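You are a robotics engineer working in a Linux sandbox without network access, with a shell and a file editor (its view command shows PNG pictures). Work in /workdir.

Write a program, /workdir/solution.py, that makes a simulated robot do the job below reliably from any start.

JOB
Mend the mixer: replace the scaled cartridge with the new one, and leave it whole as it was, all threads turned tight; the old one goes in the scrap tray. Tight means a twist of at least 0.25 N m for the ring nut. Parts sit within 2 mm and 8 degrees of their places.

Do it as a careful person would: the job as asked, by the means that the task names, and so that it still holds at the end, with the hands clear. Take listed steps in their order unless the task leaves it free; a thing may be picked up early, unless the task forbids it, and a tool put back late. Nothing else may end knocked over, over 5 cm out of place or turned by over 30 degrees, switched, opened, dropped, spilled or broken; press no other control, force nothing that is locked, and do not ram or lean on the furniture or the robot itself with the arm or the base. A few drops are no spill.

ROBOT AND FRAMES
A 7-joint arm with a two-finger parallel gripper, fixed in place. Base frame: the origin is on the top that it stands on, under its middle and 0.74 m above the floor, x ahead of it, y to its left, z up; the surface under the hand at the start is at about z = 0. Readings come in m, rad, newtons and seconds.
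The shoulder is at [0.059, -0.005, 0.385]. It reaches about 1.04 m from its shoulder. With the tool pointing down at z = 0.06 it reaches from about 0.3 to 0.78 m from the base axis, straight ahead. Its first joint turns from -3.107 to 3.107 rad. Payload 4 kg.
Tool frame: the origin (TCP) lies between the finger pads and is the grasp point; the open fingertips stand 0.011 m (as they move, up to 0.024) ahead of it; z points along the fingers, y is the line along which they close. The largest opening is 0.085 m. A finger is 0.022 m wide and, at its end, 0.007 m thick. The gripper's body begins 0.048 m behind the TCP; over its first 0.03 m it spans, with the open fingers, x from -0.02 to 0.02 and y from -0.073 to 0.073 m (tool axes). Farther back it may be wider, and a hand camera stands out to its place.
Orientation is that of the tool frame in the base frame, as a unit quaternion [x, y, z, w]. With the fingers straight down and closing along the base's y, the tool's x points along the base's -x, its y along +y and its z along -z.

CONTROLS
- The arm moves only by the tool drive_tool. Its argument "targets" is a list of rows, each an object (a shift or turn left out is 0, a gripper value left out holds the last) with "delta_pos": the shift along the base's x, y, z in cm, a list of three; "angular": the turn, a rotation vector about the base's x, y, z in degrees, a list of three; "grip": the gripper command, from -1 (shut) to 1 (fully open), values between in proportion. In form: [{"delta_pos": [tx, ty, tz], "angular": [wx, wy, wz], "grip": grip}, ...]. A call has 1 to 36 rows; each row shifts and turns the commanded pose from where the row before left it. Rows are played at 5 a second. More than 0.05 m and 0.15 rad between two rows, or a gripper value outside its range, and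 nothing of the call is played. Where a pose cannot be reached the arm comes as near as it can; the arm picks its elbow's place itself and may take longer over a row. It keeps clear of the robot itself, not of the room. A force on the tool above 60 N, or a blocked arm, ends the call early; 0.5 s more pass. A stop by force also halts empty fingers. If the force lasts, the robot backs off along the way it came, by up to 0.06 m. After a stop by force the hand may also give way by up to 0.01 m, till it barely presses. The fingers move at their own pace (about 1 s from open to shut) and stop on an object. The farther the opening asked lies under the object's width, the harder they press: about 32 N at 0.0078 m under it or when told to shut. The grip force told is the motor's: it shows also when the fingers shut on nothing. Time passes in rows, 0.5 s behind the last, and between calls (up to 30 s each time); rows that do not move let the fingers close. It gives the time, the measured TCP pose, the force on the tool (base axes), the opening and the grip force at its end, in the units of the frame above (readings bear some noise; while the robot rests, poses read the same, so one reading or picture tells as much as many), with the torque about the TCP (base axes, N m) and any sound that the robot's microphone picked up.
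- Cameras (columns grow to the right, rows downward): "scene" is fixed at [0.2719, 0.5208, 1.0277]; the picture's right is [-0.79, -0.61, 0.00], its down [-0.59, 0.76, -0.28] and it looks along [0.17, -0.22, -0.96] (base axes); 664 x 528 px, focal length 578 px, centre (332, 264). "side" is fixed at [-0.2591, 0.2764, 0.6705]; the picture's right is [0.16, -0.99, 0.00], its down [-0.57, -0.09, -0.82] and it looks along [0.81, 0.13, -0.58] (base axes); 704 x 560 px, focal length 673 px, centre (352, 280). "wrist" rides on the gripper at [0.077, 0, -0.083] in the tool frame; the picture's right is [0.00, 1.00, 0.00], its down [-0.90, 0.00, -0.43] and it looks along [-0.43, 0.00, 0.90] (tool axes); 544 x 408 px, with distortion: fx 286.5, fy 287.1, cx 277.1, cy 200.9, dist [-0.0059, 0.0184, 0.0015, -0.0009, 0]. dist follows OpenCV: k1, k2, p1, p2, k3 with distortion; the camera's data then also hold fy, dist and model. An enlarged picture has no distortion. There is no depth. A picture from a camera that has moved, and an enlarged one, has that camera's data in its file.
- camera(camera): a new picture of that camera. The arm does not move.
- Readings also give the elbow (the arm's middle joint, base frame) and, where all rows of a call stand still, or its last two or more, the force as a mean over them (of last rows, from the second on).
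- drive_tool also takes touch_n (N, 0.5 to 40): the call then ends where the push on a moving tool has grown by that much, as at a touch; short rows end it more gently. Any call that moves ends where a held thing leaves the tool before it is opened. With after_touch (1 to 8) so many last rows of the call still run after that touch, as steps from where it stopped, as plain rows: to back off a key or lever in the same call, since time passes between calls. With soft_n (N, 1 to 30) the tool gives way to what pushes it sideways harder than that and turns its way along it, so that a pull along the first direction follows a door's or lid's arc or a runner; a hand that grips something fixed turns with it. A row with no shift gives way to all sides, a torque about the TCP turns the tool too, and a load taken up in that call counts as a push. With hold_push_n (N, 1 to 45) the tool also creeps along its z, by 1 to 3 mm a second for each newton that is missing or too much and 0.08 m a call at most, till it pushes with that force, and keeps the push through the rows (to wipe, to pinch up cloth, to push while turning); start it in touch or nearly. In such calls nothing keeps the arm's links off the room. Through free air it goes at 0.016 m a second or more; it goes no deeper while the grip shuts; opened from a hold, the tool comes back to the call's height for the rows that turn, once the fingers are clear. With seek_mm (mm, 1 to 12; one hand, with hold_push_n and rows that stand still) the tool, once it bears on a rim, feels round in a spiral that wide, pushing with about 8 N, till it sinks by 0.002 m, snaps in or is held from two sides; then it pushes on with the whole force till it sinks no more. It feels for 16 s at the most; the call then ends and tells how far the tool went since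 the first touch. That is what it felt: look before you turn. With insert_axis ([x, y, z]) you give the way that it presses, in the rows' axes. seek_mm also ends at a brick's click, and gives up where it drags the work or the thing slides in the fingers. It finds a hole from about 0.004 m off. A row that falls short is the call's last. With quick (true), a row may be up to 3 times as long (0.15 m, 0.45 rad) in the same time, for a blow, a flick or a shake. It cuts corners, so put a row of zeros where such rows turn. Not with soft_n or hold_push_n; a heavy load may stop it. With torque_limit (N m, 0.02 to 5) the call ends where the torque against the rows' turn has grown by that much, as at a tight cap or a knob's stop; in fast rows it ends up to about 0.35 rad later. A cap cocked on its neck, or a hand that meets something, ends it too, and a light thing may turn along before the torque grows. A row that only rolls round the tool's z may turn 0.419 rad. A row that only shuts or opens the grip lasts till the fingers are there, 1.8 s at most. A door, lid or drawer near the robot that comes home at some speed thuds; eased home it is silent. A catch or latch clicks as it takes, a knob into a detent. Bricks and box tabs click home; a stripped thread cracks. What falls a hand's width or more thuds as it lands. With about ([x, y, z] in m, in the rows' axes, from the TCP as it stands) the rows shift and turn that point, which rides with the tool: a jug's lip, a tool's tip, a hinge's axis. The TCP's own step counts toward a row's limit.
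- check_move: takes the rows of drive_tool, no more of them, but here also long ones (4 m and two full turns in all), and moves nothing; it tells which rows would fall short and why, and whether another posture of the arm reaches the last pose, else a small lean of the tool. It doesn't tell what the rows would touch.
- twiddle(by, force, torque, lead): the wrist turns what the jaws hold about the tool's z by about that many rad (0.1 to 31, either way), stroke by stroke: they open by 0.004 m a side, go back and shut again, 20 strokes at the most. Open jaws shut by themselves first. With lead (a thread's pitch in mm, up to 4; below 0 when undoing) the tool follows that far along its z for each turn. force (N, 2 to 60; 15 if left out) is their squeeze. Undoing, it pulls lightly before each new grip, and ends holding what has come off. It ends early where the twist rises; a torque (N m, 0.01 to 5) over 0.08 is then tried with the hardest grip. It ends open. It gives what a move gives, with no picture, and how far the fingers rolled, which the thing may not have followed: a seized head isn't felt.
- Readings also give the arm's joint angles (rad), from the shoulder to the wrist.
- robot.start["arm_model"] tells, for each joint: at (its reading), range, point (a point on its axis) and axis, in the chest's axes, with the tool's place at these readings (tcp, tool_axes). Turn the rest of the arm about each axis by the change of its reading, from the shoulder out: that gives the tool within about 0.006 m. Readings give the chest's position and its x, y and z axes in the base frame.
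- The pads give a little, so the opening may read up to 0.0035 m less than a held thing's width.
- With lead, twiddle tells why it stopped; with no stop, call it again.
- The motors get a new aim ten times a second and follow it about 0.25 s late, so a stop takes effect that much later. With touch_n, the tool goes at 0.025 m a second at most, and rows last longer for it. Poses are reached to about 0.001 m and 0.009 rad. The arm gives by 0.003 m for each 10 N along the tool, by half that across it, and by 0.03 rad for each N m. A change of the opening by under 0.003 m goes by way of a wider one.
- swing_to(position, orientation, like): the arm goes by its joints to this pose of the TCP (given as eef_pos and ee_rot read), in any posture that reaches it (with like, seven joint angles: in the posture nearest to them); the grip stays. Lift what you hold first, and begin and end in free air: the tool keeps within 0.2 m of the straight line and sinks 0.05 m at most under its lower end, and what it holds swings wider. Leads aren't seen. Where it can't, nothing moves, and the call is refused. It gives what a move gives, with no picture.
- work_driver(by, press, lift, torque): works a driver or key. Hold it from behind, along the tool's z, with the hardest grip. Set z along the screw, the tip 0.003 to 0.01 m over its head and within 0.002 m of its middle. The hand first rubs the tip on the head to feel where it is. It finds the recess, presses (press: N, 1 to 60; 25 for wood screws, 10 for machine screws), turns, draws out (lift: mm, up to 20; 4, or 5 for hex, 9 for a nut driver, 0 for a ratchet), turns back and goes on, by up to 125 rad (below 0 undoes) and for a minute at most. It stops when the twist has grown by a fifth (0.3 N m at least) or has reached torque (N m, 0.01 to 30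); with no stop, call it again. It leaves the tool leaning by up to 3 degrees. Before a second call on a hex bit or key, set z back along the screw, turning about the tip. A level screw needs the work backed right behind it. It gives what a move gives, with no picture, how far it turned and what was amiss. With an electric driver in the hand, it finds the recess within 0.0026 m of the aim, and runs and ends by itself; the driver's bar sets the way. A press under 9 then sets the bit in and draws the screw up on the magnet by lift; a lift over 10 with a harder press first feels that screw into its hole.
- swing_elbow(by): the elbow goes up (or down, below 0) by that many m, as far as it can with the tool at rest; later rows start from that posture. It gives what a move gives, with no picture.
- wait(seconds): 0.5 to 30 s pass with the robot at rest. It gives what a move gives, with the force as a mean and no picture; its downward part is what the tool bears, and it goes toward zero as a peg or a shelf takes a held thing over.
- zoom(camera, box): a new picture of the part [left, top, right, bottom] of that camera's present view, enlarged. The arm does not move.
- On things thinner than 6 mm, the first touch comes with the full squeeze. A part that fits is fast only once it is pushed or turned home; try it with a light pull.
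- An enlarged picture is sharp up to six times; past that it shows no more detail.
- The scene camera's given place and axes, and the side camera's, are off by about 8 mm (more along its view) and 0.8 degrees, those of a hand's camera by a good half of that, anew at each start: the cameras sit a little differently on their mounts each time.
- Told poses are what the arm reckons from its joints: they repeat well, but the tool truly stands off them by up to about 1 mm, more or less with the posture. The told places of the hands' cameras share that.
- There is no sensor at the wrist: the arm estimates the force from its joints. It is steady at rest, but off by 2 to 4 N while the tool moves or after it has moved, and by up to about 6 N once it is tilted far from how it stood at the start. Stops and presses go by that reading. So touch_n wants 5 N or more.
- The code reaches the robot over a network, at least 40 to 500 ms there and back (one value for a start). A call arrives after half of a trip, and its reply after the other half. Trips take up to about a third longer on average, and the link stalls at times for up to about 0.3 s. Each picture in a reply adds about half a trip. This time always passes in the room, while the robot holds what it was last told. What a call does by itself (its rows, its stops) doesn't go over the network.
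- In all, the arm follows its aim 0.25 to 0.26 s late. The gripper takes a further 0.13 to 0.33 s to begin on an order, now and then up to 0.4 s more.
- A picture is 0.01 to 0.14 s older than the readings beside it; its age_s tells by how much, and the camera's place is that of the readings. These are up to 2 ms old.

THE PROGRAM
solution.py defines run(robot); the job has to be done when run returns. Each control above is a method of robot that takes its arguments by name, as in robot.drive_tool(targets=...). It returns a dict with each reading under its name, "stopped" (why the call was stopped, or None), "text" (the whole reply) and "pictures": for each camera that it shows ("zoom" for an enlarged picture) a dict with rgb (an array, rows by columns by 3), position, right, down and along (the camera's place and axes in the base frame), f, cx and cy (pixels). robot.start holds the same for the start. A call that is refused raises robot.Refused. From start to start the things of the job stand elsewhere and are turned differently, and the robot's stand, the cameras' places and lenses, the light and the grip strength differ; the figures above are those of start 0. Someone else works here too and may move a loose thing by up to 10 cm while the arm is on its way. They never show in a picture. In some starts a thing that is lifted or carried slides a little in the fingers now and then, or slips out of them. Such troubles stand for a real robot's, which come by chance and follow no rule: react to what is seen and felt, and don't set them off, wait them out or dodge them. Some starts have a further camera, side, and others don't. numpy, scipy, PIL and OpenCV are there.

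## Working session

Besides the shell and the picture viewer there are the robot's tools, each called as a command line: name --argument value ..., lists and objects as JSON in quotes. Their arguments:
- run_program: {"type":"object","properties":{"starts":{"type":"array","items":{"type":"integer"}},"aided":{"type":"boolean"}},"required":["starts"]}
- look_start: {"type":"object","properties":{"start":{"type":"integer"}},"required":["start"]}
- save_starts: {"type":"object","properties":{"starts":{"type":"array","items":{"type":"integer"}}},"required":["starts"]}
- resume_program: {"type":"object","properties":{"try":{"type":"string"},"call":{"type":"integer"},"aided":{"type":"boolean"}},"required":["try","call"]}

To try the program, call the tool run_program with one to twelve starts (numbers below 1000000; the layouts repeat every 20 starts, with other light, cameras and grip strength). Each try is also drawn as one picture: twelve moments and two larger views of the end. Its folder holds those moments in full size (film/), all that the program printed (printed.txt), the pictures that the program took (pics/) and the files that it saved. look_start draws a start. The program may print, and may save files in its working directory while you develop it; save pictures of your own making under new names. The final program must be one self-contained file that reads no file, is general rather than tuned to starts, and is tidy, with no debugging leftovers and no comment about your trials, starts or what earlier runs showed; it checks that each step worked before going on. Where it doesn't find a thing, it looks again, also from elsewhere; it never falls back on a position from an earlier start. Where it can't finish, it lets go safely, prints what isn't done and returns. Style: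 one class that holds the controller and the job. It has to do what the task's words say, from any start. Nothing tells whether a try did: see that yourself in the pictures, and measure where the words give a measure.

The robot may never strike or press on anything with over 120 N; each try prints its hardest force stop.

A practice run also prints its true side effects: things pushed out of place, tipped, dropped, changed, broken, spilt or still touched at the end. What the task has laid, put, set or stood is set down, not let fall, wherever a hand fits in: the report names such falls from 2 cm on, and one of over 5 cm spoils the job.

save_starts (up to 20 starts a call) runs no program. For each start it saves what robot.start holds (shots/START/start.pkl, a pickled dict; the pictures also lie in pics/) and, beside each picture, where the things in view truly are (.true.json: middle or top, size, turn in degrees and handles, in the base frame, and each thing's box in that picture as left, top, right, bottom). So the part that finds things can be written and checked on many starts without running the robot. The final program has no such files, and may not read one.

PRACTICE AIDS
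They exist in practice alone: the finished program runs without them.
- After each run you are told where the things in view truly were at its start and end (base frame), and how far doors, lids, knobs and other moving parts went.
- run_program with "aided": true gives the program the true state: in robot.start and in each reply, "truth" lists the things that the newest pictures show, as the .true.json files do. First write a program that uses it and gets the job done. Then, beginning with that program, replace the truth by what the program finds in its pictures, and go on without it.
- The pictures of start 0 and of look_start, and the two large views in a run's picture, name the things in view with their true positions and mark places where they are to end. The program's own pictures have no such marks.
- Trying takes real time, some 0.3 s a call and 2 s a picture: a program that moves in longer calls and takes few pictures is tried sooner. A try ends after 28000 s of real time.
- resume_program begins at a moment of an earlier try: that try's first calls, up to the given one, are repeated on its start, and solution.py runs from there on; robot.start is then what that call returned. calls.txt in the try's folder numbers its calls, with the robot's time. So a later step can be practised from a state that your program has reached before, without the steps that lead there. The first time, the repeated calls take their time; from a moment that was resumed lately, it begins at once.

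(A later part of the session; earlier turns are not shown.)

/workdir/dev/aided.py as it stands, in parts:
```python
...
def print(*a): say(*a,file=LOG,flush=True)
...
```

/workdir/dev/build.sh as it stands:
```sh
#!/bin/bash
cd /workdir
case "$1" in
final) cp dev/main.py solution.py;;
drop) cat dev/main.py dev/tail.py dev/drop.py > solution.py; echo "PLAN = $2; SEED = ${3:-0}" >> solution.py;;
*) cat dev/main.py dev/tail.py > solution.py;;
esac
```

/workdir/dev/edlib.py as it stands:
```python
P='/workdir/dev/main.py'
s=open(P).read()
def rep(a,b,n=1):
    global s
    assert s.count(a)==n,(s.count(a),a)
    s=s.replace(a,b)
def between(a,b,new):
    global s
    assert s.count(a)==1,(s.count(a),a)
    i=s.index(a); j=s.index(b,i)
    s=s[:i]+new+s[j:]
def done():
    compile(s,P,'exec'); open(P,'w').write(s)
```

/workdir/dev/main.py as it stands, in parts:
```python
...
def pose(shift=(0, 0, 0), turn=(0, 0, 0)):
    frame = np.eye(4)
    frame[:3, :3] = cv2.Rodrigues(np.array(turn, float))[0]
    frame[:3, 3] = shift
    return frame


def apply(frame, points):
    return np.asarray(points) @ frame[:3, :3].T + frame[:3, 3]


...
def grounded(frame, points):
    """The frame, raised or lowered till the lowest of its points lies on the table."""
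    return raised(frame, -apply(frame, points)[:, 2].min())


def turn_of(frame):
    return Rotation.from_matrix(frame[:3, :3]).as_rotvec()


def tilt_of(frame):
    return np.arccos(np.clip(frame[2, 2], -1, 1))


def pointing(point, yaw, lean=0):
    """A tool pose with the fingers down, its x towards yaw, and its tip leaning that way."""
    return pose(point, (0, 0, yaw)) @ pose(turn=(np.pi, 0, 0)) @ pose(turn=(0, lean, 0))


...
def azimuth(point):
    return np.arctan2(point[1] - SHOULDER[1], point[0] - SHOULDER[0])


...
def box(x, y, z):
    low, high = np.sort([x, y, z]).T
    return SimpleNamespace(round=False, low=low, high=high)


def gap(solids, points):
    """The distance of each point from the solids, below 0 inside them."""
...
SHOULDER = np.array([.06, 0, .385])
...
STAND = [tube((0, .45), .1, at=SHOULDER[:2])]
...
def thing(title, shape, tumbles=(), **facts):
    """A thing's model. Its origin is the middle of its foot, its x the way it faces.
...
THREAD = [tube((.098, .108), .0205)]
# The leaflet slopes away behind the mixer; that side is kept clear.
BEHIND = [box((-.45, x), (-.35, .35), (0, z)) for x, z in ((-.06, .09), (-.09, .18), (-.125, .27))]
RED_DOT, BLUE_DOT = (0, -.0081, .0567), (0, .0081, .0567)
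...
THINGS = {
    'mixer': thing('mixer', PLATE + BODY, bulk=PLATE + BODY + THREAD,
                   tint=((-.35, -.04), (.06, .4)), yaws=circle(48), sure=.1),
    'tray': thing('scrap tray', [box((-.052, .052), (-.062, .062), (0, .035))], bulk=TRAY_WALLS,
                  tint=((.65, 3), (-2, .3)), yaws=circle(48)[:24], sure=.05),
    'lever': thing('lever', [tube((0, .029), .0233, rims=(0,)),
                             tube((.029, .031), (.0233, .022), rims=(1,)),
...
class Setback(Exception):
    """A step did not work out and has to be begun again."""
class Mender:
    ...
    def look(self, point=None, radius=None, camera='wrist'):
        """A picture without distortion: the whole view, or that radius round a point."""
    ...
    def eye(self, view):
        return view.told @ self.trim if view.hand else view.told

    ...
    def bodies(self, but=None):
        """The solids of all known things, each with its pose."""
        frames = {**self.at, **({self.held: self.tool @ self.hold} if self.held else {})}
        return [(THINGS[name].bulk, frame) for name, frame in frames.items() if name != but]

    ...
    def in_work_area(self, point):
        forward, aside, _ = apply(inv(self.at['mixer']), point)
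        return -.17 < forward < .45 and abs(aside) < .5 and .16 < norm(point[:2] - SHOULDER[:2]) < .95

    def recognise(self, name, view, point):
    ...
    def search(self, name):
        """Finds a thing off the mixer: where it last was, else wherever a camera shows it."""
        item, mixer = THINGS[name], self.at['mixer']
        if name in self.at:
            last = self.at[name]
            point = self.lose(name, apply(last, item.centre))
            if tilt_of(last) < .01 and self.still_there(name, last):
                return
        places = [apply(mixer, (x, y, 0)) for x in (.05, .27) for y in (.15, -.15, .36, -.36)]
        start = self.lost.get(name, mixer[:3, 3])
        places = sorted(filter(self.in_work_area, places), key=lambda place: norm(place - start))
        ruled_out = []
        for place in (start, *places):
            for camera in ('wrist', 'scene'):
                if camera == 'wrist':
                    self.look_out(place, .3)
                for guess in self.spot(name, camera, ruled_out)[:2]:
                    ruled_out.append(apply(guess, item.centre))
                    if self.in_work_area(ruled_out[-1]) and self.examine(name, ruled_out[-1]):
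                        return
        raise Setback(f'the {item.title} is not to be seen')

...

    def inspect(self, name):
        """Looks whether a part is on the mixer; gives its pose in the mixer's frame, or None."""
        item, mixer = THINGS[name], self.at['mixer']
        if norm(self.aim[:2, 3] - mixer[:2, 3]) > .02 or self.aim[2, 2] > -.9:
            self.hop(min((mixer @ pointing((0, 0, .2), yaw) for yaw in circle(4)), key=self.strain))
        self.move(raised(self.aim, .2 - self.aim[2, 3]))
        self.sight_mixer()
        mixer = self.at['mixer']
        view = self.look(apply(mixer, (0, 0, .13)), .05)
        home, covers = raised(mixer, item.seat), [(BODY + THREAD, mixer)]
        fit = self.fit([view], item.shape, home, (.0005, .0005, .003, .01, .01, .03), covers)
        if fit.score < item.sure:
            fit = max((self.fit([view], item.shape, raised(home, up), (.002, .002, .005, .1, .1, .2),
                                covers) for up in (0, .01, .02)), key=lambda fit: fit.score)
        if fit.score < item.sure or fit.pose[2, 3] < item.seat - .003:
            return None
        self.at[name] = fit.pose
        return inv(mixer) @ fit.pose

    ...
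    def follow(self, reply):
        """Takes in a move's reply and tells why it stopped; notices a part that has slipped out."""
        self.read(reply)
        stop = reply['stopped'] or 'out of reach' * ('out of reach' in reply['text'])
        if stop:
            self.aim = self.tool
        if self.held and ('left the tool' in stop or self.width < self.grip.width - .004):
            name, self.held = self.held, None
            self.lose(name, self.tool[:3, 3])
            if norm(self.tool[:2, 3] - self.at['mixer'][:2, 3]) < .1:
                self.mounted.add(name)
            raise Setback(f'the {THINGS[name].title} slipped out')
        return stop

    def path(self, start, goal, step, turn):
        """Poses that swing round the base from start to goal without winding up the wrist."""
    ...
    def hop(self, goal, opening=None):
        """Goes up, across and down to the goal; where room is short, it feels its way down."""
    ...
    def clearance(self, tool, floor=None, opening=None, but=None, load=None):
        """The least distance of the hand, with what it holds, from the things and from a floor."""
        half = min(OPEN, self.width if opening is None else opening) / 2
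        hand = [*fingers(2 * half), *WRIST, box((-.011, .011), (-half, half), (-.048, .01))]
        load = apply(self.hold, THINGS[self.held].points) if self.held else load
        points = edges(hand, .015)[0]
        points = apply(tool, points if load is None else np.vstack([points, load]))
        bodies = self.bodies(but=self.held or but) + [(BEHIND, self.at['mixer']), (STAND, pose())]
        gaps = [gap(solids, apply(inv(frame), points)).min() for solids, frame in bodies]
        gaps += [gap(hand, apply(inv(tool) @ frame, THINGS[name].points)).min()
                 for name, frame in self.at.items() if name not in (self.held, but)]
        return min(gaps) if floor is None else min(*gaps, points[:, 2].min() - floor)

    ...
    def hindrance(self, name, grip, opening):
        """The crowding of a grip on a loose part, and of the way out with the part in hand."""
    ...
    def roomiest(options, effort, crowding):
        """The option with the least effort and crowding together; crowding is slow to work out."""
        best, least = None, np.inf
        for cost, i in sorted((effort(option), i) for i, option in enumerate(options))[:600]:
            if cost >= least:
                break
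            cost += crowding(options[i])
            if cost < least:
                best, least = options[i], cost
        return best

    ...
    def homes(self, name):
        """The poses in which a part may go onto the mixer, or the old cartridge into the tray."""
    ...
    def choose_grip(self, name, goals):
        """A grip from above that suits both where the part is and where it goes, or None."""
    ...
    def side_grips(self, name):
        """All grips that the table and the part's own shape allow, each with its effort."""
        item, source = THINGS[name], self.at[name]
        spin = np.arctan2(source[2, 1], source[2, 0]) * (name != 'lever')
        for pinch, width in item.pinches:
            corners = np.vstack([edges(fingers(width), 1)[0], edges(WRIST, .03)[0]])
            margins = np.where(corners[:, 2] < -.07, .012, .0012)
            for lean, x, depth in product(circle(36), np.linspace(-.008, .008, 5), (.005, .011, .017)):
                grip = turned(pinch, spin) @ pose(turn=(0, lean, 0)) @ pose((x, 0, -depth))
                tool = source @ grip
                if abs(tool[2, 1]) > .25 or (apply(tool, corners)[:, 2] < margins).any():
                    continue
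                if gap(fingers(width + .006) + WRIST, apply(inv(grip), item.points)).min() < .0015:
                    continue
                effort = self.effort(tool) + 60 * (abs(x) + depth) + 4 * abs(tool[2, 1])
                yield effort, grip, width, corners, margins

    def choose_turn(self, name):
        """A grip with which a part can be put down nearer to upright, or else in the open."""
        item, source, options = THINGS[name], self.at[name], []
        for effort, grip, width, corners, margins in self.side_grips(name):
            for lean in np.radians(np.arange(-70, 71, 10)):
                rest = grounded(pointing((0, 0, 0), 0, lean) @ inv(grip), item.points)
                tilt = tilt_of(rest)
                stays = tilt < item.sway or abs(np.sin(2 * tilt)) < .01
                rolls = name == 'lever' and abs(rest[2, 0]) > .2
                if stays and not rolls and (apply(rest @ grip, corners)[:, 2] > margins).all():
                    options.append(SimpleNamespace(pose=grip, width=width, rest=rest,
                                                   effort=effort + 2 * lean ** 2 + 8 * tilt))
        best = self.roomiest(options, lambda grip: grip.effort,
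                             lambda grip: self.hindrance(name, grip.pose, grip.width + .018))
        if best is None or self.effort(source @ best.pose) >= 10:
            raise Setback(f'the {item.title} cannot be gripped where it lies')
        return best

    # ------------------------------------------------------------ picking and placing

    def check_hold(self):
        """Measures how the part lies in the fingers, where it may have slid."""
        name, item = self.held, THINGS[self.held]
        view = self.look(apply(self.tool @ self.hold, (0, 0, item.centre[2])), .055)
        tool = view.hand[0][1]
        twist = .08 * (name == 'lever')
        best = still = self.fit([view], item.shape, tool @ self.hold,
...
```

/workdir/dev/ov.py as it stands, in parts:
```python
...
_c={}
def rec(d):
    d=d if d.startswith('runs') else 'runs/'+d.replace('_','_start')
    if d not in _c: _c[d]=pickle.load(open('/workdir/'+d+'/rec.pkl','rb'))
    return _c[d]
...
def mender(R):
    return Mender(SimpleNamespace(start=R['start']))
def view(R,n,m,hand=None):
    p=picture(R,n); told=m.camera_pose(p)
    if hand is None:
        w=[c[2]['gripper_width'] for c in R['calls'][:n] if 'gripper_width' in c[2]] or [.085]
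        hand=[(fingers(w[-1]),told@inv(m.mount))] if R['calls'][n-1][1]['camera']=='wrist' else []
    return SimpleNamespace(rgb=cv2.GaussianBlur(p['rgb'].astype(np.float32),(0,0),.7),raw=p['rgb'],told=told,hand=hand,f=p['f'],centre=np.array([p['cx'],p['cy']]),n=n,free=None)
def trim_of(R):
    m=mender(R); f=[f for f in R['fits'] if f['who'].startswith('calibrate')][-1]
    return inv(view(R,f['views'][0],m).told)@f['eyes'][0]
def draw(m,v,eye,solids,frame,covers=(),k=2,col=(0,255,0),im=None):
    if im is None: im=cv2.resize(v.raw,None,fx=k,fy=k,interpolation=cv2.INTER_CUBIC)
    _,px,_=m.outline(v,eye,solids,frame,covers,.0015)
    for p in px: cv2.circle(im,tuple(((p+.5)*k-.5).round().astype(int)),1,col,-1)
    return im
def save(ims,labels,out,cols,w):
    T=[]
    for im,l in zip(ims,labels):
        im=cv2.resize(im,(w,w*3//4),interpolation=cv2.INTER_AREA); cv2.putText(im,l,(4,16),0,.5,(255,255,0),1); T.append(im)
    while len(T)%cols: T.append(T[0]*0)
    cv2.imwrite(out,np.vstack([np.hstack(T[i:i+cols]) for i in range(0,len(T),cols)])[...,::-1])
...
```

```bash
cd /workdir; export OMP_NUM_THREADS=1; grep -B9 "SETBACK the ring nut is no longer" runs/021_start1/log.txt | cut -c1-200 | sed -E 's/ F=\[[^]]*\]//; s/ Tz=\S+//'; grep -B9 "found no footing" runs/021_start2/log.txt | cut -c1-210 | sed -E 's/ Tz=\S+//'; grep -B30 "found no footing" runs/021_start2/log.txt | grep TURN
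```

```text
   FIT 439 recognise<still_there<search ['nut'] score=0.086 at=[0.528  0.2607 0.0233] d=[0.2 0.  0.6] [ 0.  -0.4 -0. ] err=[18.7  0.8 14.3] yaw=-6 tilt=90.0/0 cpu=0.07
   FIT 439 recognise<still_there<search ['nut'] score=0.077 at=[0.5046 0.2581 0.0233] d=[-0.6  0.  -3.9] [ 0.  -0.4 -0. ] err=[ 5.  12.6 14.3] yaw=-178 tilt=90.0/0 cpu=0.07
   FIT 439 recognise<still_there<search ['nut'] score=0.073 at=[0.5165 0.2256 0.0233] d=[-3.5  0.   1.1] [0.  1.6 0. ] err=[ 14.5 -18.9  14.3] yaw=-161 tilt=90.0/0 cpu=0.06
   FIT 439 recognise<still_there<search ['nut'] score=0.157 at=[0.5001 0.2539 0.0174] d=[-0.8 -0.6  0. ] [ 0. -0.  0.] err=[-3.9  0.9 -0.3] yaw=32 tilt=180.0/0 cpu=0.08
440 hop<grasp<pick t=1016.4 p=[0.5026 0.2533 0.1297] psi=14.7 lean=-0.3 w=0.0721 q=[ 0.41  0.82 -0.18  1.61  0.2   0.74 -0.43]  
441 hop<grasp<pick t=1017.7 p=[0.503  0.2528 0.11  ] psi=14.6 lean=-0.3 w=0.0721 q=[ 0.41  0.86 -0.17  1.62  0.21  0.69 -0.43]  
442 hop<grasp<pick t=1020.9 p=[0.5028 0.253  0.0583] psi=14.6 lean=-0.3 w=0.0721 q=[ 0.43  0.95 -0.15  1.62  0.22  0.59 -0.44]  
443 LOOK confirm<grasp<pick  f 541
   FIT 443 confirm<grasp<pick ['nut'] score=0.036 at=[0.4997 0.2524 0.    ] d=[-2.3  1.2 -0. ] [-0.  0.  0.] err=[-26.3 -49.6  -0.3] yaw=61 tilt=0.0/0 cpu=0.07
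SETBACK the ring nut is no longer where it was
440 hop<lower<set_up t=841.4 p=[ 0.3092 -0.4266  0.0701] psi=-0.3 lean=59.1 F=[-1.0, 3.3, -0.6] w=0.0465 q=[-2.25  1.58 -1.01  1.82  0.27  0.32  1.66]  
441 LOOK check_hold<lower<set_up  f 400
   FIT 441 check_hold<lower<set_up ['nut'] score=0.213 at=[ 0.319  -0.427   0.0679] d=[ 0.3 -0.1  0.5] [ 0.2 -0.   0. ] err=[-1.3 -1.1  0.9] yaw=-90 tilt=90.1/90 cpu=0.06
   FIT 441 check_hold<lower<set_up ['nut'] score=0.219 at=[ 0.3192 -0.427   0.0676] d=[ 0.2 -0.3  0.7] [ 0.7 -0.3  0.1] err=[-1.1 -1.   0.5] yaw=-91 tilt=90.7/90 cpu=0.07
442 lower<set_up<logged t=843.8 p=[ 0.3084 -0.4278  0.0366] psi=-0.4 lean=59.0 F=[-1.4, 2.7, -0.9] w=0.0465 q=[-2.24  1.66 -0.99  1.77  0.3   0.32  1.7 ]  
443 lower<set_up<logged t=846.8 p=[ 0.3113 -0.4329  0.0248] psi=0.1 lean=59.2 F=[-1.8, 3.0, 1.4] w=0.0465 q=[-2.24  1.69 -0.99  1.74  0.32  0.33  1.72]  ['the forearm leant on something, up to 42 N', '
444 lower<set_up<logged t=847.6 p=[ 0.3114 -0.433   0.0248] psi=0.1 lean=59.2 F=[-1.9, 3.1, 1.8] w=0.0465 q=[-2.24  1.69 -0.99  1.74  0.32  0.33  1.72]  ['the forearm leant on something, up to 44 N', '
445 lower<set_up<logged t=848.4 p=[ 0.3114 -0.433   0.0248] psi=0.1 lean=59.2 F=[-1.9, 2.9, 1.9] w=0.0465 q=[-2.24  1.69 -0.99  1.74  0.32  0.33  1.72]  ['the forearm leant on something, up to 44 N', '
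446 lower<set_up<logged t=849.3 p=[ 0.3115 -0.4331  0.0247] psi=0.1 lean=59.3 F=[-1.6, 2.6, 2.0] w=0.0465 q=[-2.24  1.69 -0.99  1.74  0.32  0.33  1.72]  ['the forearm leant on something, up to 44 N', '
SETBACK the ring nut found no footing
TURN nut 180->90 w=0.0465 lean=-30 effort=17.8 clear=0.0178
```

```bash
cd /workdir; export OMP_NUM_THREADS=1; cat > /tmp/a.py <<'E'
import sys,json,glob; sys.path.insert(0,'/workdir/dev')
from ov import *
np.set_printoptions(precision=3,suppress=True,linewidth=200)
ims=[];L=[]
for d in ['021_4','021_2','020_40','020_41']:
    R=rec(d); m=mender(R); F=[f for f in R['fits'] if 'triangulate' in f['who']][-1]
    m.trim=inv(view(R,F['views'][0],m).told)@F['eyes'][0]; mixer=F['pose']; c=0
    for i,(k,a,r) in enumerate(R['calls']):
        t=[t for t in r.get('truth') or [] if t['name']=='leaflet']
        if k=='zoom' and t and r['pictures']['zoom']['f']<(300 if a['camera']=='wrist' else 900) and c<2:
            t=t[0]; v=view(R,i+1,m); c+=1
            T=pose((*t['centre'][:2],0),(0,0,np.radians(t['yaw']-90)))
            B=T@pose((.0965,0,0),(0,-.47,0))
            ims.append(draw(m,v,m.eye(v),[box((-.002,0),(-.21,.21),(0,.297))],B)); L.append(f'{d}:{i+1}')
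save(ims,L,'/workdir/pics/o.png',4,450)
E
python /tmp/a.py
```

```text
(no output)
```

View /workdir/pics/o.png

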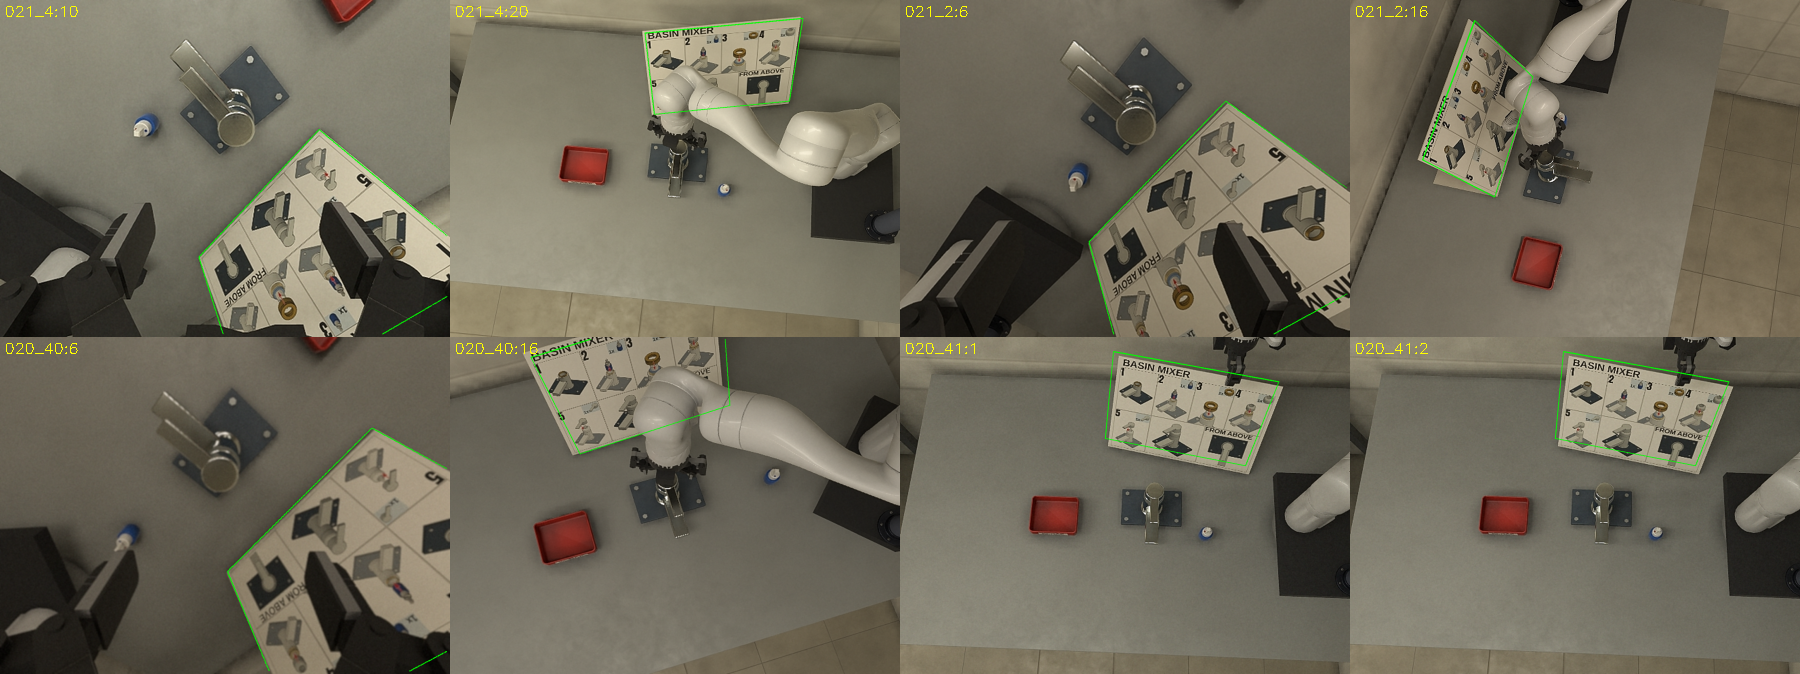

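```bash
cd /workdir; export OMP_NUM_THREADS=1; cat > /tmp/e.py <<'E'
import sys; sys.path.insert(0,'/workdir/dev')
from edlib import *
rep("# The leaflet slopes away behind the mixer; that side is kept clear.\n","# The leaflet slopes away behind the mixer; till it is measured, all that side is kept clear.\nLEAFLET_SLOPE = .47\n")
rep("""    'lever': thing('lever',""","""    'leaflet': thing('leaflet', [box((-.001, 0), (-.21, .21), (0, .297))], sure=.12,
                     bulk=[box((-.06, 0), (-.21, .21), (0, .297))]),
    'lever': thing('lever',""")
rep("    def inspect(self, name):",'''    def sight_leaflet(self):
        """Measures the leaflet, whose pictures look like parts and whose foot may stop one."""
        item, mixer = THINGS['leaflet'], self.at['mixer']
        self.at.pop('leaflet', None)
        self.hop(pointing(mixer[:3, 3] + (0, 0, .36), azimuth(mixer[:3, 3])))
        view, slope = self.look(), pose(turn=(0, -LEAFLET_SLOPE, 0))
        feet = [mixer @ pose((x, y, 0), (0, 0, yaw))
                for x, y, yaw in product((-.11, -.17, -.23), (-.1, 0, .1), (-.2, .2))]
        fit = max((self.fit([view], item.shape, foot @ slope, (.025, .04, 0, 0, 0, .12),
                            self.bodies(), foot, step=.008) for foot in feet),
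                  key=lambda fit: fit.score)
        if fit.score > item.sure:
            self.at['leaflet'] = fit.pose

    def inspect(self, name):''')
rep("""        places = [apply(mixer, (x, y, 0)) for x in (.05, .27) for y in (.15, -.15, .36, -.36)]
""","""        self.sight_leaflet()
        places = [apply(mixer, (x, y, 0)) for x in (0, .27) for y in (.15, -.15, .36, -.36)]
""")
rep("""        return -.17 < forward < .45 and abs(aside) < .5 and .16 < norm(point[:2] - SHOULDER[:2]) < .95
""","""        back = -.4 if 'leaflet' in self.at else -.12
        return back < forward < .45 and abs(aside) < .5 and .16 < norm(point[:2] - SHOULDER[:2]) < .95
""")
rep("""        bodies = self.bodies(but=self.held or but) + [(BEHIND, self.at['mixer']), (STAND, pose())]
""","""        bodies = self.bodies(but=self.held or but) + [(STAND, pose())]
        if 'leaflet' not in self.at:
            bodies.append((BEHIND, self.at['mixer']))
""")
rep("""        stop = reply['stopped'] or 'out of reach' * ('out of reach' in reply['text'])
""","""        stop = reply['stopped'] or ', '.join(words for words in ('out of reach', 'leant on something')
                                             if words in reply['text'])
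""")
rep("in enumerate(options))[:600]:","in enumerate(options)):")
between("    def choose_turn(self, name):","    # ------------------------------------------------------------ picking",'''    def choose_turn(self, name):
        """A grip with which a part can be put down nearer to upright, or else in the open."""
        item, options = THINGS[name], []
        for effort, grip, width, corners, margins in self.side_grips(name):
            ways = []
            for lean in np.radians(np.arange(-70, 71, 10)):
                rest = grounded(pointing((0, 0, 0), 0, lean) @ inv(grip), item.points)
                tilt = tilt_of(rest)
                stays = tilt < item.sway or abs(np.sin(2 * tilt)) < .01
                rolls = name == 'lever' and abs(rest[2, 0]) > .2
                if stays and not rolls and (apply(rest @ grip, corners)[:, 2] > margins).all():
                    ways.append(SimpleNamespace(pose=grip, width=width, rest=rest,
                                                effort=effort + 2 * lean ** 2 + 8 * tilt))
            options += sorted(ways, key=lambda way: way.effort)[:1]
        best = self.roomiest(options, lambda grip: grip.effort,
                             lambda grip: self.hindrance(name, grip.pose, grip.width + .018))
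        if best is None or self.clearance(self.at[name] @ best.pose, None, best.width, name) < -.005:
            raise Setback(f'the {item.title} cannot be gripped where it lies')
        return best

''')
rep("""                effort = self.effort(tool) + 60 * (abs(x) + depth) + 4 * abs(tool[2, 1])
                yield effort, grip, width, corners, margins
""","""                if (effort := self.effort(tool)) < 10:
                    effort += 60 * (abs(x) + depth) + 4 * abs(tool[2, 1])
                    yield effort, grip, width, corners, margins
""")
done()
E
python /tmp/e.py; cat > /tmp/a.py <<'E'
import sys,json,glob,time; sys.path.insert(0,'/workdir/dev')
from ov import *
np.set_printoptions(precision=3,suppress=True,linewidth=200)
for d in sorted(glob.glob('/workdir/runs/01[67]_start*')+glob.glob('/workdir/runs/02[01]_start*')):
    d=d[9:]; R=rec(d); m=mender(R); F=[f for f in R['fits'] if 'triangulate' in f['who']]
    if not F: continue
    F=F[-1]; m.trim=inv(view(R,F['views'][0],m).told)@F['eyes'][0]; m.at['mixer']=F['pose']
    for i,(k,a,r) in enumerate(R['calls']):
        if k=='zoom' and a['camera']=='wrist' and r['pictures']['zoom']['f']<300:
            t=[t for t in r.get('truth') or [] if t['name']=='leaflet']
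            v=view(R,i+1,m); m.look=lambda: v; m.hop=lambda g:0; S=[]; f0=m.fit
            def fit(*a,**k): f=f0(*a,**k); S.append(f.score); return f
            m.fit=fit; t0=time.process_time(); m.sight_leaflet(); out=''
            if t and 'leaflet' in m.at:
                t=t[0]; B=pose((*t['centre'][:2],0),(0,0,np.radians(t['yaw']-90)))@pose((.0965,0,0),(0,-.47,0)); e=inv(B)@m.at['leaflet']
                out=f"{(e[:3,3]*1000).round()} {np.degrees(norm(turn_of(e))):.1f}"
            print(d[5:],np.sort(S)[::-1][[0,1,2,4,8]],out,'cpu %.1f'%(time.process_time()-t0)); break
    import ov; ov._c.clear()
E
python /tmp/a.py; cat dev/t_plan.py
```

```text
017_start13 [0.311 0.307 0.305 0.239 0.206] [-2. -0.  1.] 0.7 cpu 1.2
017_start14 [0.295 0.294 0.291 0.285 0.227] [-1. -2.  1.] 0.1 cpu 1.1
017_start15 [0.261 0.259 0.258 0.231 0.222] [-1. -1.  1.] 0.4 cpu 1.0
017_start16 [0.285 0.284 0.237 0.228 0.194] [-1.  2.  0.] 0.4 cpu 1.1
017_start17 [0.322 0.317 0.311 0.274 0.258] [-0. -1.  0.] 1.2 cpu 1.0
017_start18 [0.264 0.262 0.255 0.235 0.142] [ 0.  0. -0.] 0.3 cpu 1.2
017_start19 [0.405 0.401 0.401 0.399 0.266] [-2.  2.  1.] 0.1 cpu 1.4
017_start20 [0.371 0.369 0.369 0.361 0.254] [-2. -2.  1.] 0.2 cpu 1.2
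017_start25 [0.34  0.339 0.339 0.331 0.207] [-0. -0.  0.] 0.4 cpu 1.1
017_start28 [0.38  0.374 0.372 0.37  0.266] [-0.  1.  0.] 0.0 cpu 0.6
017_start29 [0.293 0.291 0.29  0.287 0.215] [-2. -0.  1.] 0.3 cpu 1.3
017_start32 [0.339 0.335 0.332 0.306 0.199] [-2. -2.  1.] 0.7 cpu 1.2
020_start40 [0.382 0.38  0.38  0.373 0.248] [-2. -2.  1.] 0.7 cpu 1.1
020_start41 [0.369 0.367 0.366 0.357 0.233] [-1.  1.  1.] 0.0 cpu 1.2
020_start42 [0.338 0.337 0.335 0.278 0.211] [-2. -1.  1.] 0.4 cpu 1.1
020_start43 [0.303 0.296 0.279 0.271 0.153] [-1. -0.  1.] 0.6 cpu 1.2
021_start1 [0.346 0.343 0.338 0.331 0.224] [-2.  1.  1.] 0.1 cpu 1.2
021_start2 [0.348 0.348 0.348 0.342 0.194] [-3. -1.  1.] 0.9 cpu 1.1
021_start3 [0.276 0.272 0.268 0.223 0.157] [-3.  0.  2.] 0.4 cpu 1.2
021_start4 [0.357 0.347 0.347 0.337 0.163] [-1. -1.  1.] 0.1 cpu 1.2
import sys,time; sys.path.insert(0,'/workdir/dev')
from ov import *
np.set_printoptions(precision=3,suppress=True,linewidth=200)
R=rec('017_20'); m=mender(R); m.trim=trim_of(R)
m.at['mixer']=[f for f in R['fits'] if 'triangulate' in f['who']][-1]['pose']
m.at['tray']=m.at['mixer']@pose((.04,-.27,0))
m.overviews=[view(R,1,m)]
def ln(T): return np.degrees(np.arctan2(T[2,0],-T[2,2])).round(0)
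for name in ('lever','nut','dome','new'):
  for k,rest in enumerate(THINGS[name].rests[1:]):
    m.at[name]=m.at['mixer']@pose((.2,.1,0),(0,0,1.))@rest
    for stage in range(4):
        t=time.process_time()
        if m.choose_grip(name,m.homes(name)): print('   std grip ok'); break
        g=m.choose_turn(name); T=m.at[name]@g.pose
        m.held,m.grip,m.hold,m.width=name,g,inv(g.pose),g.width
        P=m.free_place(); T2=P@g.pose
        print(name,k,'tilt',np.degrees(tilt_of(m.at[name])).round(),'->',np.degrees(tilt_of(g.rest)).round(),'w',g.width,'lean',ln(T),ln(T2),'z',T[2,3].round(3),T2[2,3].round(3),'part in tool',m.hold[:3,3],'strain %.1f %.1f'%(m.strain(T),m.strain(T2)),'place',(inv(m.at['mixer'])@P)[:2,3],'cpu %.1f'%(time.process_time()-t))
        m.held=None; m.at[name]=P if tilt_of(P)>.6 else pose(P[:3,3]*(1,1,0),(0,0,np.arctan2(P[1,0],P[0,0])))
    del m.at[name]
```

```bash
cd /workdir; export OMP_NUM_THREADS=1; sed -i "s/(0, .297))\], sure=.12,/(0, .297))], sure=.18,/; s/self.hop(pointing(mixer\[:3, 3\] + (0, 0, .36), azimuth(mixer\[:3, 3\])))/self.hop(pointing(mixer[:3, 3] + (0, 0, .36), azimuth(mixer[:3, 3]) + .8))/" dev/main.py; cat > dev/t_hem.py <<'E'
import sys,time,collections; sys.path.insert(0,'/workdir/dev')
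from ov import *
np.set_printoptions(precision=3,suppress=True,linewidth=200)
R=rec('017_20'); m=mender(R); m.trim=trim_of(R)
M=m.at['mixer']=[f for f in R['fits'] if 'triangulate' in f['who']][-1]['pose']
m.at['tray']=M@pose((.04,-.27,0)); m.at['leaflet']=M@pose((-.15,0,0),(0,-.47,0))
m.overviews=[view(R,1,m)]
rng=np.random.default_rng(int(sys.argv[1])); n=0
while n<int(sys.argv[2]):
    name=rng.choice(['lever','nut','dome','new']); item=THINGS[name]; k=rng.choice(len(item.rests[:4])) if rng.random()<.5 else 0
    if name=='new': k=1
    r=rng.uniform(.05,.22); a=rng.uniform(0,6.28); T=M@pose((r*np.cos(a),r*np.sin(a),0),(0,0,rng.uniform(0,6.28)))@item.rests[k]
    P=apply(T,item.points)
    if min(gap(s,apply(inv(f),P)).min() for s,f in m.bodies(name))<0 or apply(inv(M),P)[:,0].min()<-.15: continue
    n+=1; m.at[name]=T; t=time.process_time(); c=apply(inv(M)@T,item.centre)[:2]
    try:
        g=m.choose_grip(name,m.homes(name)); kind='std'
        if not g: g=m.choose_turn(name); kind='turn'
        tool=T@g.pose; h=m.hindrance(name,g.pose,g.width+.018)
        if h>=10 or time.process_time()-t>8: print(name,'tilt %.0f'%np.degrees(tilt_of(T)),c,kind,'->%.0f'%np.degrees(tilt_of(g.rest)),'clear %.4f'%m.clearance(tool,opening=g.width+.018,but=name),'hind %.1f'%h,'cpu %.1f'%(time.process_time()-t))
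    except Setback as e: print(name,'tilt %.0f'%np.degrees(tilt_of(T)),c,'NONE','cpu %.1f'%(time.process_time()-t))
    del m.at[name]
E
time python dev/t_hem.py 0 70
```

```text
new tilt 90 [-0.131 -0.108] NONE cpu 0.5
lever tilt 0 [ 0.091 -0.166] turn ->0 clear -0.0022 hind 14.7 cpu 0.5
dome tilt 0 [ 0.082 -0.015] NONE cpu 3.4
real	0m46.545s
user	0m45.527s
sys	0m0.109s
```

```bash
cd /workdir; dev/build.sh dev
```

```text
(no output)
```

run_program --starts '[44,45,46,47,48,49,50,51,52,53,54,55]' --aided true

```text
start 44: the program ran to its end; ended at 998 s after 474 calls; force stops 0; side effects: none; picture: runs/024_start44/film.png
truly, at the start (base frame, m): new cartridge middle [0.36, 0.09, 0.04], turned -50.0 degrees; tap lever middle [0.5, 0.043, 0.146], turned 180.0 degrees; dome cover middle [0.5, 0.01, 0.114], turned 180.0 degrees; mixer scrap top [0.77, 0.05, 0.004], turned 180.0 degrees; scrap tray middle [0.77, 0.05, 0.018], turned 180.0 degrees; leaflet middle [0.407, -0.273, 0.133], turned -168.0 degrees
truly, at the end (base frame, m): new cartridge middle [0.5, 0.009, 0.114], turned 180.0 degrees; tap lever middle [0.5, 0.043, 0.146], turned 179.0 degrees; dome cover middle [0.5, 0.01, 0.114], turned 179.0 degrees; scaled cartridge middle [0.774, 0.038, 0.044], turned -180.0 degrees; mixer scrap top [0.792, 0.042, 0.004], turned -179.0 degrees; leaflet middle [0.407, -0.273, 0.133], turned -168.0 degrees; scrap tray middle [0.792, 0.042, 0.018], turned -179.0 degrees
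Trying again: the lever slipped out.
Trying again: the lever is no longer where it was.
Trying again: the lever is no longer where it was.
Trying again: the lever is no longer where it was.
Trying again: the lever is no longer where it was.
The mixer is mended.

start 45: the program ran to its end; ended at 585 s after 292 calls; force stops 0; side effects: none; picture: runs/024_start45/film.png
truly, at the start (base frame, m): new cartridge middle [0.187, -0.21, 0.04], turned 148.0 degrees; tap lever middle [0.349, -0.429, 0.146], turned 135.0 degrees; dome cover middle [0.325, -0.452, 0.114], turned 135.0 degrees; mixer scrap top [0.545, -0.615, 0.004], turned 135.0 degrees; leaflet middle [0.127, -0.597, 0.133], turned 142.0 degrees
truly, at the end (base frame, m): new cartridge middle [0.325, -0.452, 0.114], turned 136.0 degrees; tap lever middle [0.349, -0.428, 0.146], turned 135.0 degrees; dome cover middle [0.325, -0.452, 0.114], turned 135.0 degrees; scaled cartridge middle [0.534, -0.601, 0.044], turned 135.0 degrees; mixer scrap top [0.545, -0.615, 0.004], turned 135.0 degrees; leaflet middle [0.127, -0.597, 0.133], turned 142.0 degrees; scrap tray middle [0.545, -0.615, 0.018], turned 135.0 degrees
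The mixer is mended.

start 46: the program ran to its end; ended at 535 s after 276 calls; force stops 0; side effects: none; picture: runs/024_start46/film.png
truly, at the start (base frame, m): new cartridge middle [0.359, -0.004, 0.04], turned -134.0 degrees; tap lever middle [0.55, -0.107, 0.146], turned 180.0 degrees; dome cover middle [0.55, -0.14, 0.114], turned 180.0 degrees; mixer scrap top [0.82, -0.1, 0.004], turned 180.0 degrees; leaflet middle [0.635, -0.361, 0.133], turned 179.0 degrees
truly, at the end (base frame, m): new cartridge middle [0.55, -0.141, 0.114], turned -180.0 degrees; tap lever middle [0.55, -0.107, 0.146], turned 180.0 degrees; dome cover middle [0.55, -0.14, 0.114], turned 180.0 degrees; scaled cartridge middle [0.802, -0.101, 0.044], turned 165.0 degrees; mixer scrap top [0.82, -0.1, 0.004], turned -180.0 degrees; leaflet middle [0.635, -0.361, 0.133], turned 179.0 degrees; scrap tray middle [0.82, -0.1, 0.018], turned -180.0 degrees
The mixer is mended.

start 47: the program ran to its end; ended at 462 s after 274 calls; force stops 0; side effects: none; picture: runs/024_start47/film.png
truly, at the start (base frame, m): new cartridge middle [0.349, 0.145, 0.04], turned -157.0 degrees; tap lever middle [0.49, -0.146, 0.146], turned 135.0 degrees; dome cover middle [0.467, -0.17, 0.114], turned 135.0 degrees; mixer scrap top [0.686, -0.332, 0.004], turned 135.0 degrees; leaflet middle [0.32, -0.301, 0.133], turned 136.0 degrees
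truly, at the end (base frame, m): new cartridge middle [0.467, -0.169, 0.114], turned 135.0 degrees; tap lever middle [0.491, -0.146, 0.146], turned 134.0 degrees; dome cover middle [0.467, -0.17, 0.114], turned 134.0 degrees; scaled cartridge middle [0.671, -0.324, 0.044], turned 150.0 degrees; mixer scrap top [0.686, -0.332, 0.004], turned 135.0 degrees; leaflet middle [0.32, -0.301, 0.133], turned 136.0 degrees; scrap tray middle [0.686, -0.332, 0.018], turned 135.0 degrees
The mixer is mended.

start 48: the program ran to its end; ended at 451 s after 268 calls; force stops 0; side effects: none; picture: runs/024_start48/film.png
truly, at the start (base frame, m): new cartridge middle [0.226, 0.805, 0.04], turned 21.0 degrees; tap lever middle [0.244, 0.55, 0.146], turned 90.0 degrees; dome cover middle [0.21, 0.55, 0.114], turned 90.0 degrees; mixer scrap top [0.25, 0.28, 0.004], turned 90.0 degrees; scrap tray middle [0.25, 0.28, 0.018], turned 90.0 degrees; leaflet middle [-0.042, 0.566, 0.133], turned 81.0 degrees
truly, at the end (base frame, m): new cartridge middle [0.21, 0.549, 0.114], turned 90.0 degrees; tap lever middle [0.244, 0.549, 0.146], turned 90.0 degrees; dome cover middle [0.21, 0.55, 0.114], turned 83.0 degrees; scaled cartridge middle [0.25, 0.282, 0.044], turned 60.0 degrees; mixer scrap top [0.25, 0.28, 0.004], turned 90.0 degrees; leaflet middle [-0.042, 0.566, 0.133], turned 81.0 degrees; scrap tray middle [0.25, 0.28, 0.018], turned 90.0 degrees
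The mixer is mended.

start 49: the program ran to its end; ended at 1099 s after 489 calls; force stops 0; side effects: none; picture: runs/024_start49/film.png
truly, at the start (base frame, m): new cartridge middle [0.377, 0.124, 0.04], turned -89.0 degrees; tap lever middle [0.55, 0.093, 0.146], turned 180.0 degrees; dome cover middle [0.55, 0.06, 0.114], turned 180.0 degrees; mixer scrap top [0.82, 0.1, 0.004], turned 180.0 degrees; leaflet middle [0.508, -0.147, 0.133], turned 177.0 degrees
truly, at the end (base frame, m): new cartridge middle [0.551, 0.06, 0.114], turned 180.0 degrees; tap lever middle [0.551, 0.093, 0.146], turned -180.0 degrees; dome cover middle [0.55, 0.06, 0.114], turned 177.0 degrees; scaled cartridge middle [0.803, 0.097, 0.044], turned 180.0 degrees; mixer scrap top [0.82, 0.1, 0.004], turned -180.0 degrees; leaflet middle [0.508, -0.147, 0.133], turned 177.0 degrees; scrap tray middle [0.82, 0.1, 0.018], turned -180.0 degrees
Trying again: the ring nut slipped out.
Trying again: the lever slipped out.
Trying again: the lever is no longer where it was.
Trying again: the lever is no longer where it was.
Trying again: the lever is no longer where it was.
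The mixer is mended.

start 50: the program ran to its end; ended at 688 s after 392 calls; force stops 0; side effects: none; picture: runs/024_start50/film.png
truly, at the start (base frame, m): new cartridge middle [0.334, 0.049, 0.04], turned -20.0 degrees; tap lever middle [0.5, -0.057, 0.146], turned 180.0 degrees; dome cover middle [0.5, -0.09, 0.114], turned 180.0 degrees; mixer scrap top [0.77, -0.05, 0.004], turned 180.0 degrees
truly, at the end (base frame, m): new cartridge middle [0.5, -0.091, 0.114], turned 179.0 degrees; tap lever middle [0.501, -0.057, 0.146], turned 179.0 degrees; dome cover middle [0.5, -0.09, 0.114], turned 176.0 degrees; scaled cartridge middle [0.753, -0.048, 0.044], turned 180.0 degrees; mixer scrap top [0.77, -0.05, 0.004], turned -180.0 degrees; leaflet middle [0.421, -0.284, 0.133], turned -177.0 degrees; scrap tray middle [0.77, -0.05, 0.018], turned -180.0 degrees
Trying again: the dome cover does not go home.
Trying again: the dome cover does not go home.
The mixer is mended.

start 51: the program ran to its end; ended at 514 s after 278 calls; force stops 0; side effects: none; picture: runs/024_start51/film.png
truly, at the start (base frame, m): new cartridge middle [0.311, -0.028, 0.04], turned -10.0 degrees; tap lever middle [0.45, -0.057, 0.146], turned 180.0 degrees; dome cover middle [0.45, -0.09, 0.114], turned 180.0 degrees; mixer scrap top [0.72, -0.05, 0.004], turned 180.0 degrees; leaflet middle [0.448, -0.385, 0.133], turned 176.0 degrees
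truly, at the end (base frame, m): new cartridge middle [0.451, -0.09, 0.114], turned -179.0 degrees; tap lever middle [0.451, -0.057, 0.146], turned 180.0 degrees; dome cover middle [0.45, -0.09, 0.114], turned 179.0 degrees; scaled cartridge middle [0.709, -0.048, 0.044], turned 179.0 degrees; mixer scrap top [0.72, -0.05, 0.004], turned 180.0 degrees; leaflet middle [0.448, -0.385, 0.133], turned 176.0 degrees; scrap tray middle [0.72, -0.05, 0.018], turned 180.0 degrees
The mixer is mended.

start 52: the program ran to its end; ended at 623 s after 318 calls; force stops 0; side effects: none; picture: runs/024_start52/film.png
truly, at the start (base frame, m): new cartridge middle [0.509, 0.176, 0.04], turned 54.0 degrees; tap lever middle [0.55, -0.007, 0.146], turned 180.0 degrees; dome cover middle [0.55, -0.04, 0.114], turned 180.0 degrees; mixer scrap top [0.82, 0.0, 0.004], turned 180.0 degrees; leaflet middle [0.43, -0.225, 0.133], turned 177.0 degrees
truly, at the end (base frame, m): new cartridge middle [0.55, -0.04, 0.114], turned -179.0 degrees; tap lever middle [0.55, -0.007, 0.146], turned -179.0 degrees; dome cover middle [0.55, -0.04, 0.114], turned -180.0 degrees; scaled cartridge middle [0.813, -0.009, 0.044], turned 180.0 degrees; mixer scrap top [0.82, 0.0, 0.004], turned -180.0 degrees; leaflet middle [0.43, -0.225, 0.133], turned 177.0 degrees; scrap tray middle [0.82, 0.0, 0.018], turned -180.0 degrees
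Trying again: the scaled cartridge found no footing.
The mixer is mended.

start 53: the program ran to its end; ended at 566 s after 299 calls; force stops 0; side effects: none; picture: runs/024_start53/film.png
truly, at the start (base frame, m): new cartridge middle [0.409, 0.101, 0.04], turned 77.0 degrees; tap lever middle [0.55, 0.043, 0.146], turned 180.0 degrees; dome cover middle [0.55, 0.01, 0.114], turned 180.0 degrees; mixer scrap top [0.82, 0.05, 0.004], turned 180.0 degrees; leaflet middle [0.571, -0.193, 0.133], turned -166.0 degrees
truly, at the end (base frame, m): new cartridge middle [0.551, 0.01, 0.114], turned 179.0 degrees; tap lever middle [0.551, 0.044, 0.146], turned 179.0 degrees; dome cover middle [0.55, 0.01, 0.114], turned 180.0 degrees; scaled cartridge middle [0.804, 0.046, 0.044], turned 180.0 degrees; mixer scrap top [0.82, 0.05, 0.004], turned 180.0 degrees; leaflet middle [0.571, -0.193, 0.133], turned -166.0 degrees; scrap tray middle [0.82, 0.05, 0.018], turned 180.0 degrees
Trying again: the ring nut slipped out.
The mixer is mended.

start 54: the program ran to its end; ended at 519 s after 267 calls; force stops 0; side effects: none; picture: runs/024_start54/film.png
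truly, at the start (base frame, m): new cartridge middle [0.222, 0.178, 0.04], turned -50.0 degrees; tap lever middle [0.358, 0.349, 0.146], turned -135.0 degrees; dome cover middle [0.382, 0.325, 0.114], turned -135.0 degrees; mixer scrap top [0.545, 0.544, 0.004], turned -135.0 degrees; leaflet middle [0.496, 0.146, 0.133], turned -128.0 degrees
truly, at the end (base frame, m): new cartridge middle [0.382, 0.324, 0.114], turned -136.0 degrees; tap lever middle [0.359, 0.349, 0.146], turned -136.0 degrees; dome cover middle [0.382, 0.325, 0.114], turned -135.0 degrees; scaled cartridge middle [0.533, 0.531, 0.044], turned -134.0 degrees; mixer scrap top [0.545, 0.544, 0.004], turned -135.0 degrees; leaflet middle [0.496, 0.146, 0.133], turned -128.0 degrees; scrap tray middle [0.545, 0.544, 0.018], turned -135.0 degrees
The mixer is mended.

start 55: the program ran to its end; ended at 502 s after 275 calls; force stops 0; side effects: none; picture: runs/024_start55/film.png
truly, at the start (base frame, m): new cartridge middle [0.335, 0.078, 0.04], turned 157.0 degrees; tap lever middle [0.55, -0.107, 0.146], turned 180.0 degrees; dome cover middle [0.55, -0.14, 0.114], turned 180.0 degrees; mixer scrap top [0.82, -0.1, 0.004], turned 180.0 degrees
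truly, at the end (base frame, m): new cartridge middle [0.55, -0.14, 0.114], turned -180.0 degrees; tap lever middle [0.55, -0.106, 0.146], turned -180.0 degrees; dome cover middle [0.55, -0.14, 0.114], turned 180.0 degrees; scaled cartridge middle [0.802, -0.096, 0.044], turned 180.0 degrees; mixer scrap top [0.82, -0.1, 0.004], turned 180.0 degrees; leaflet middle [0.583, -0.36, 0.133], turned -179.0 degrees; scrap tray middle [0.82, -0.1, 0.018], turned 180.0 degrees
The mixer is mended.
```

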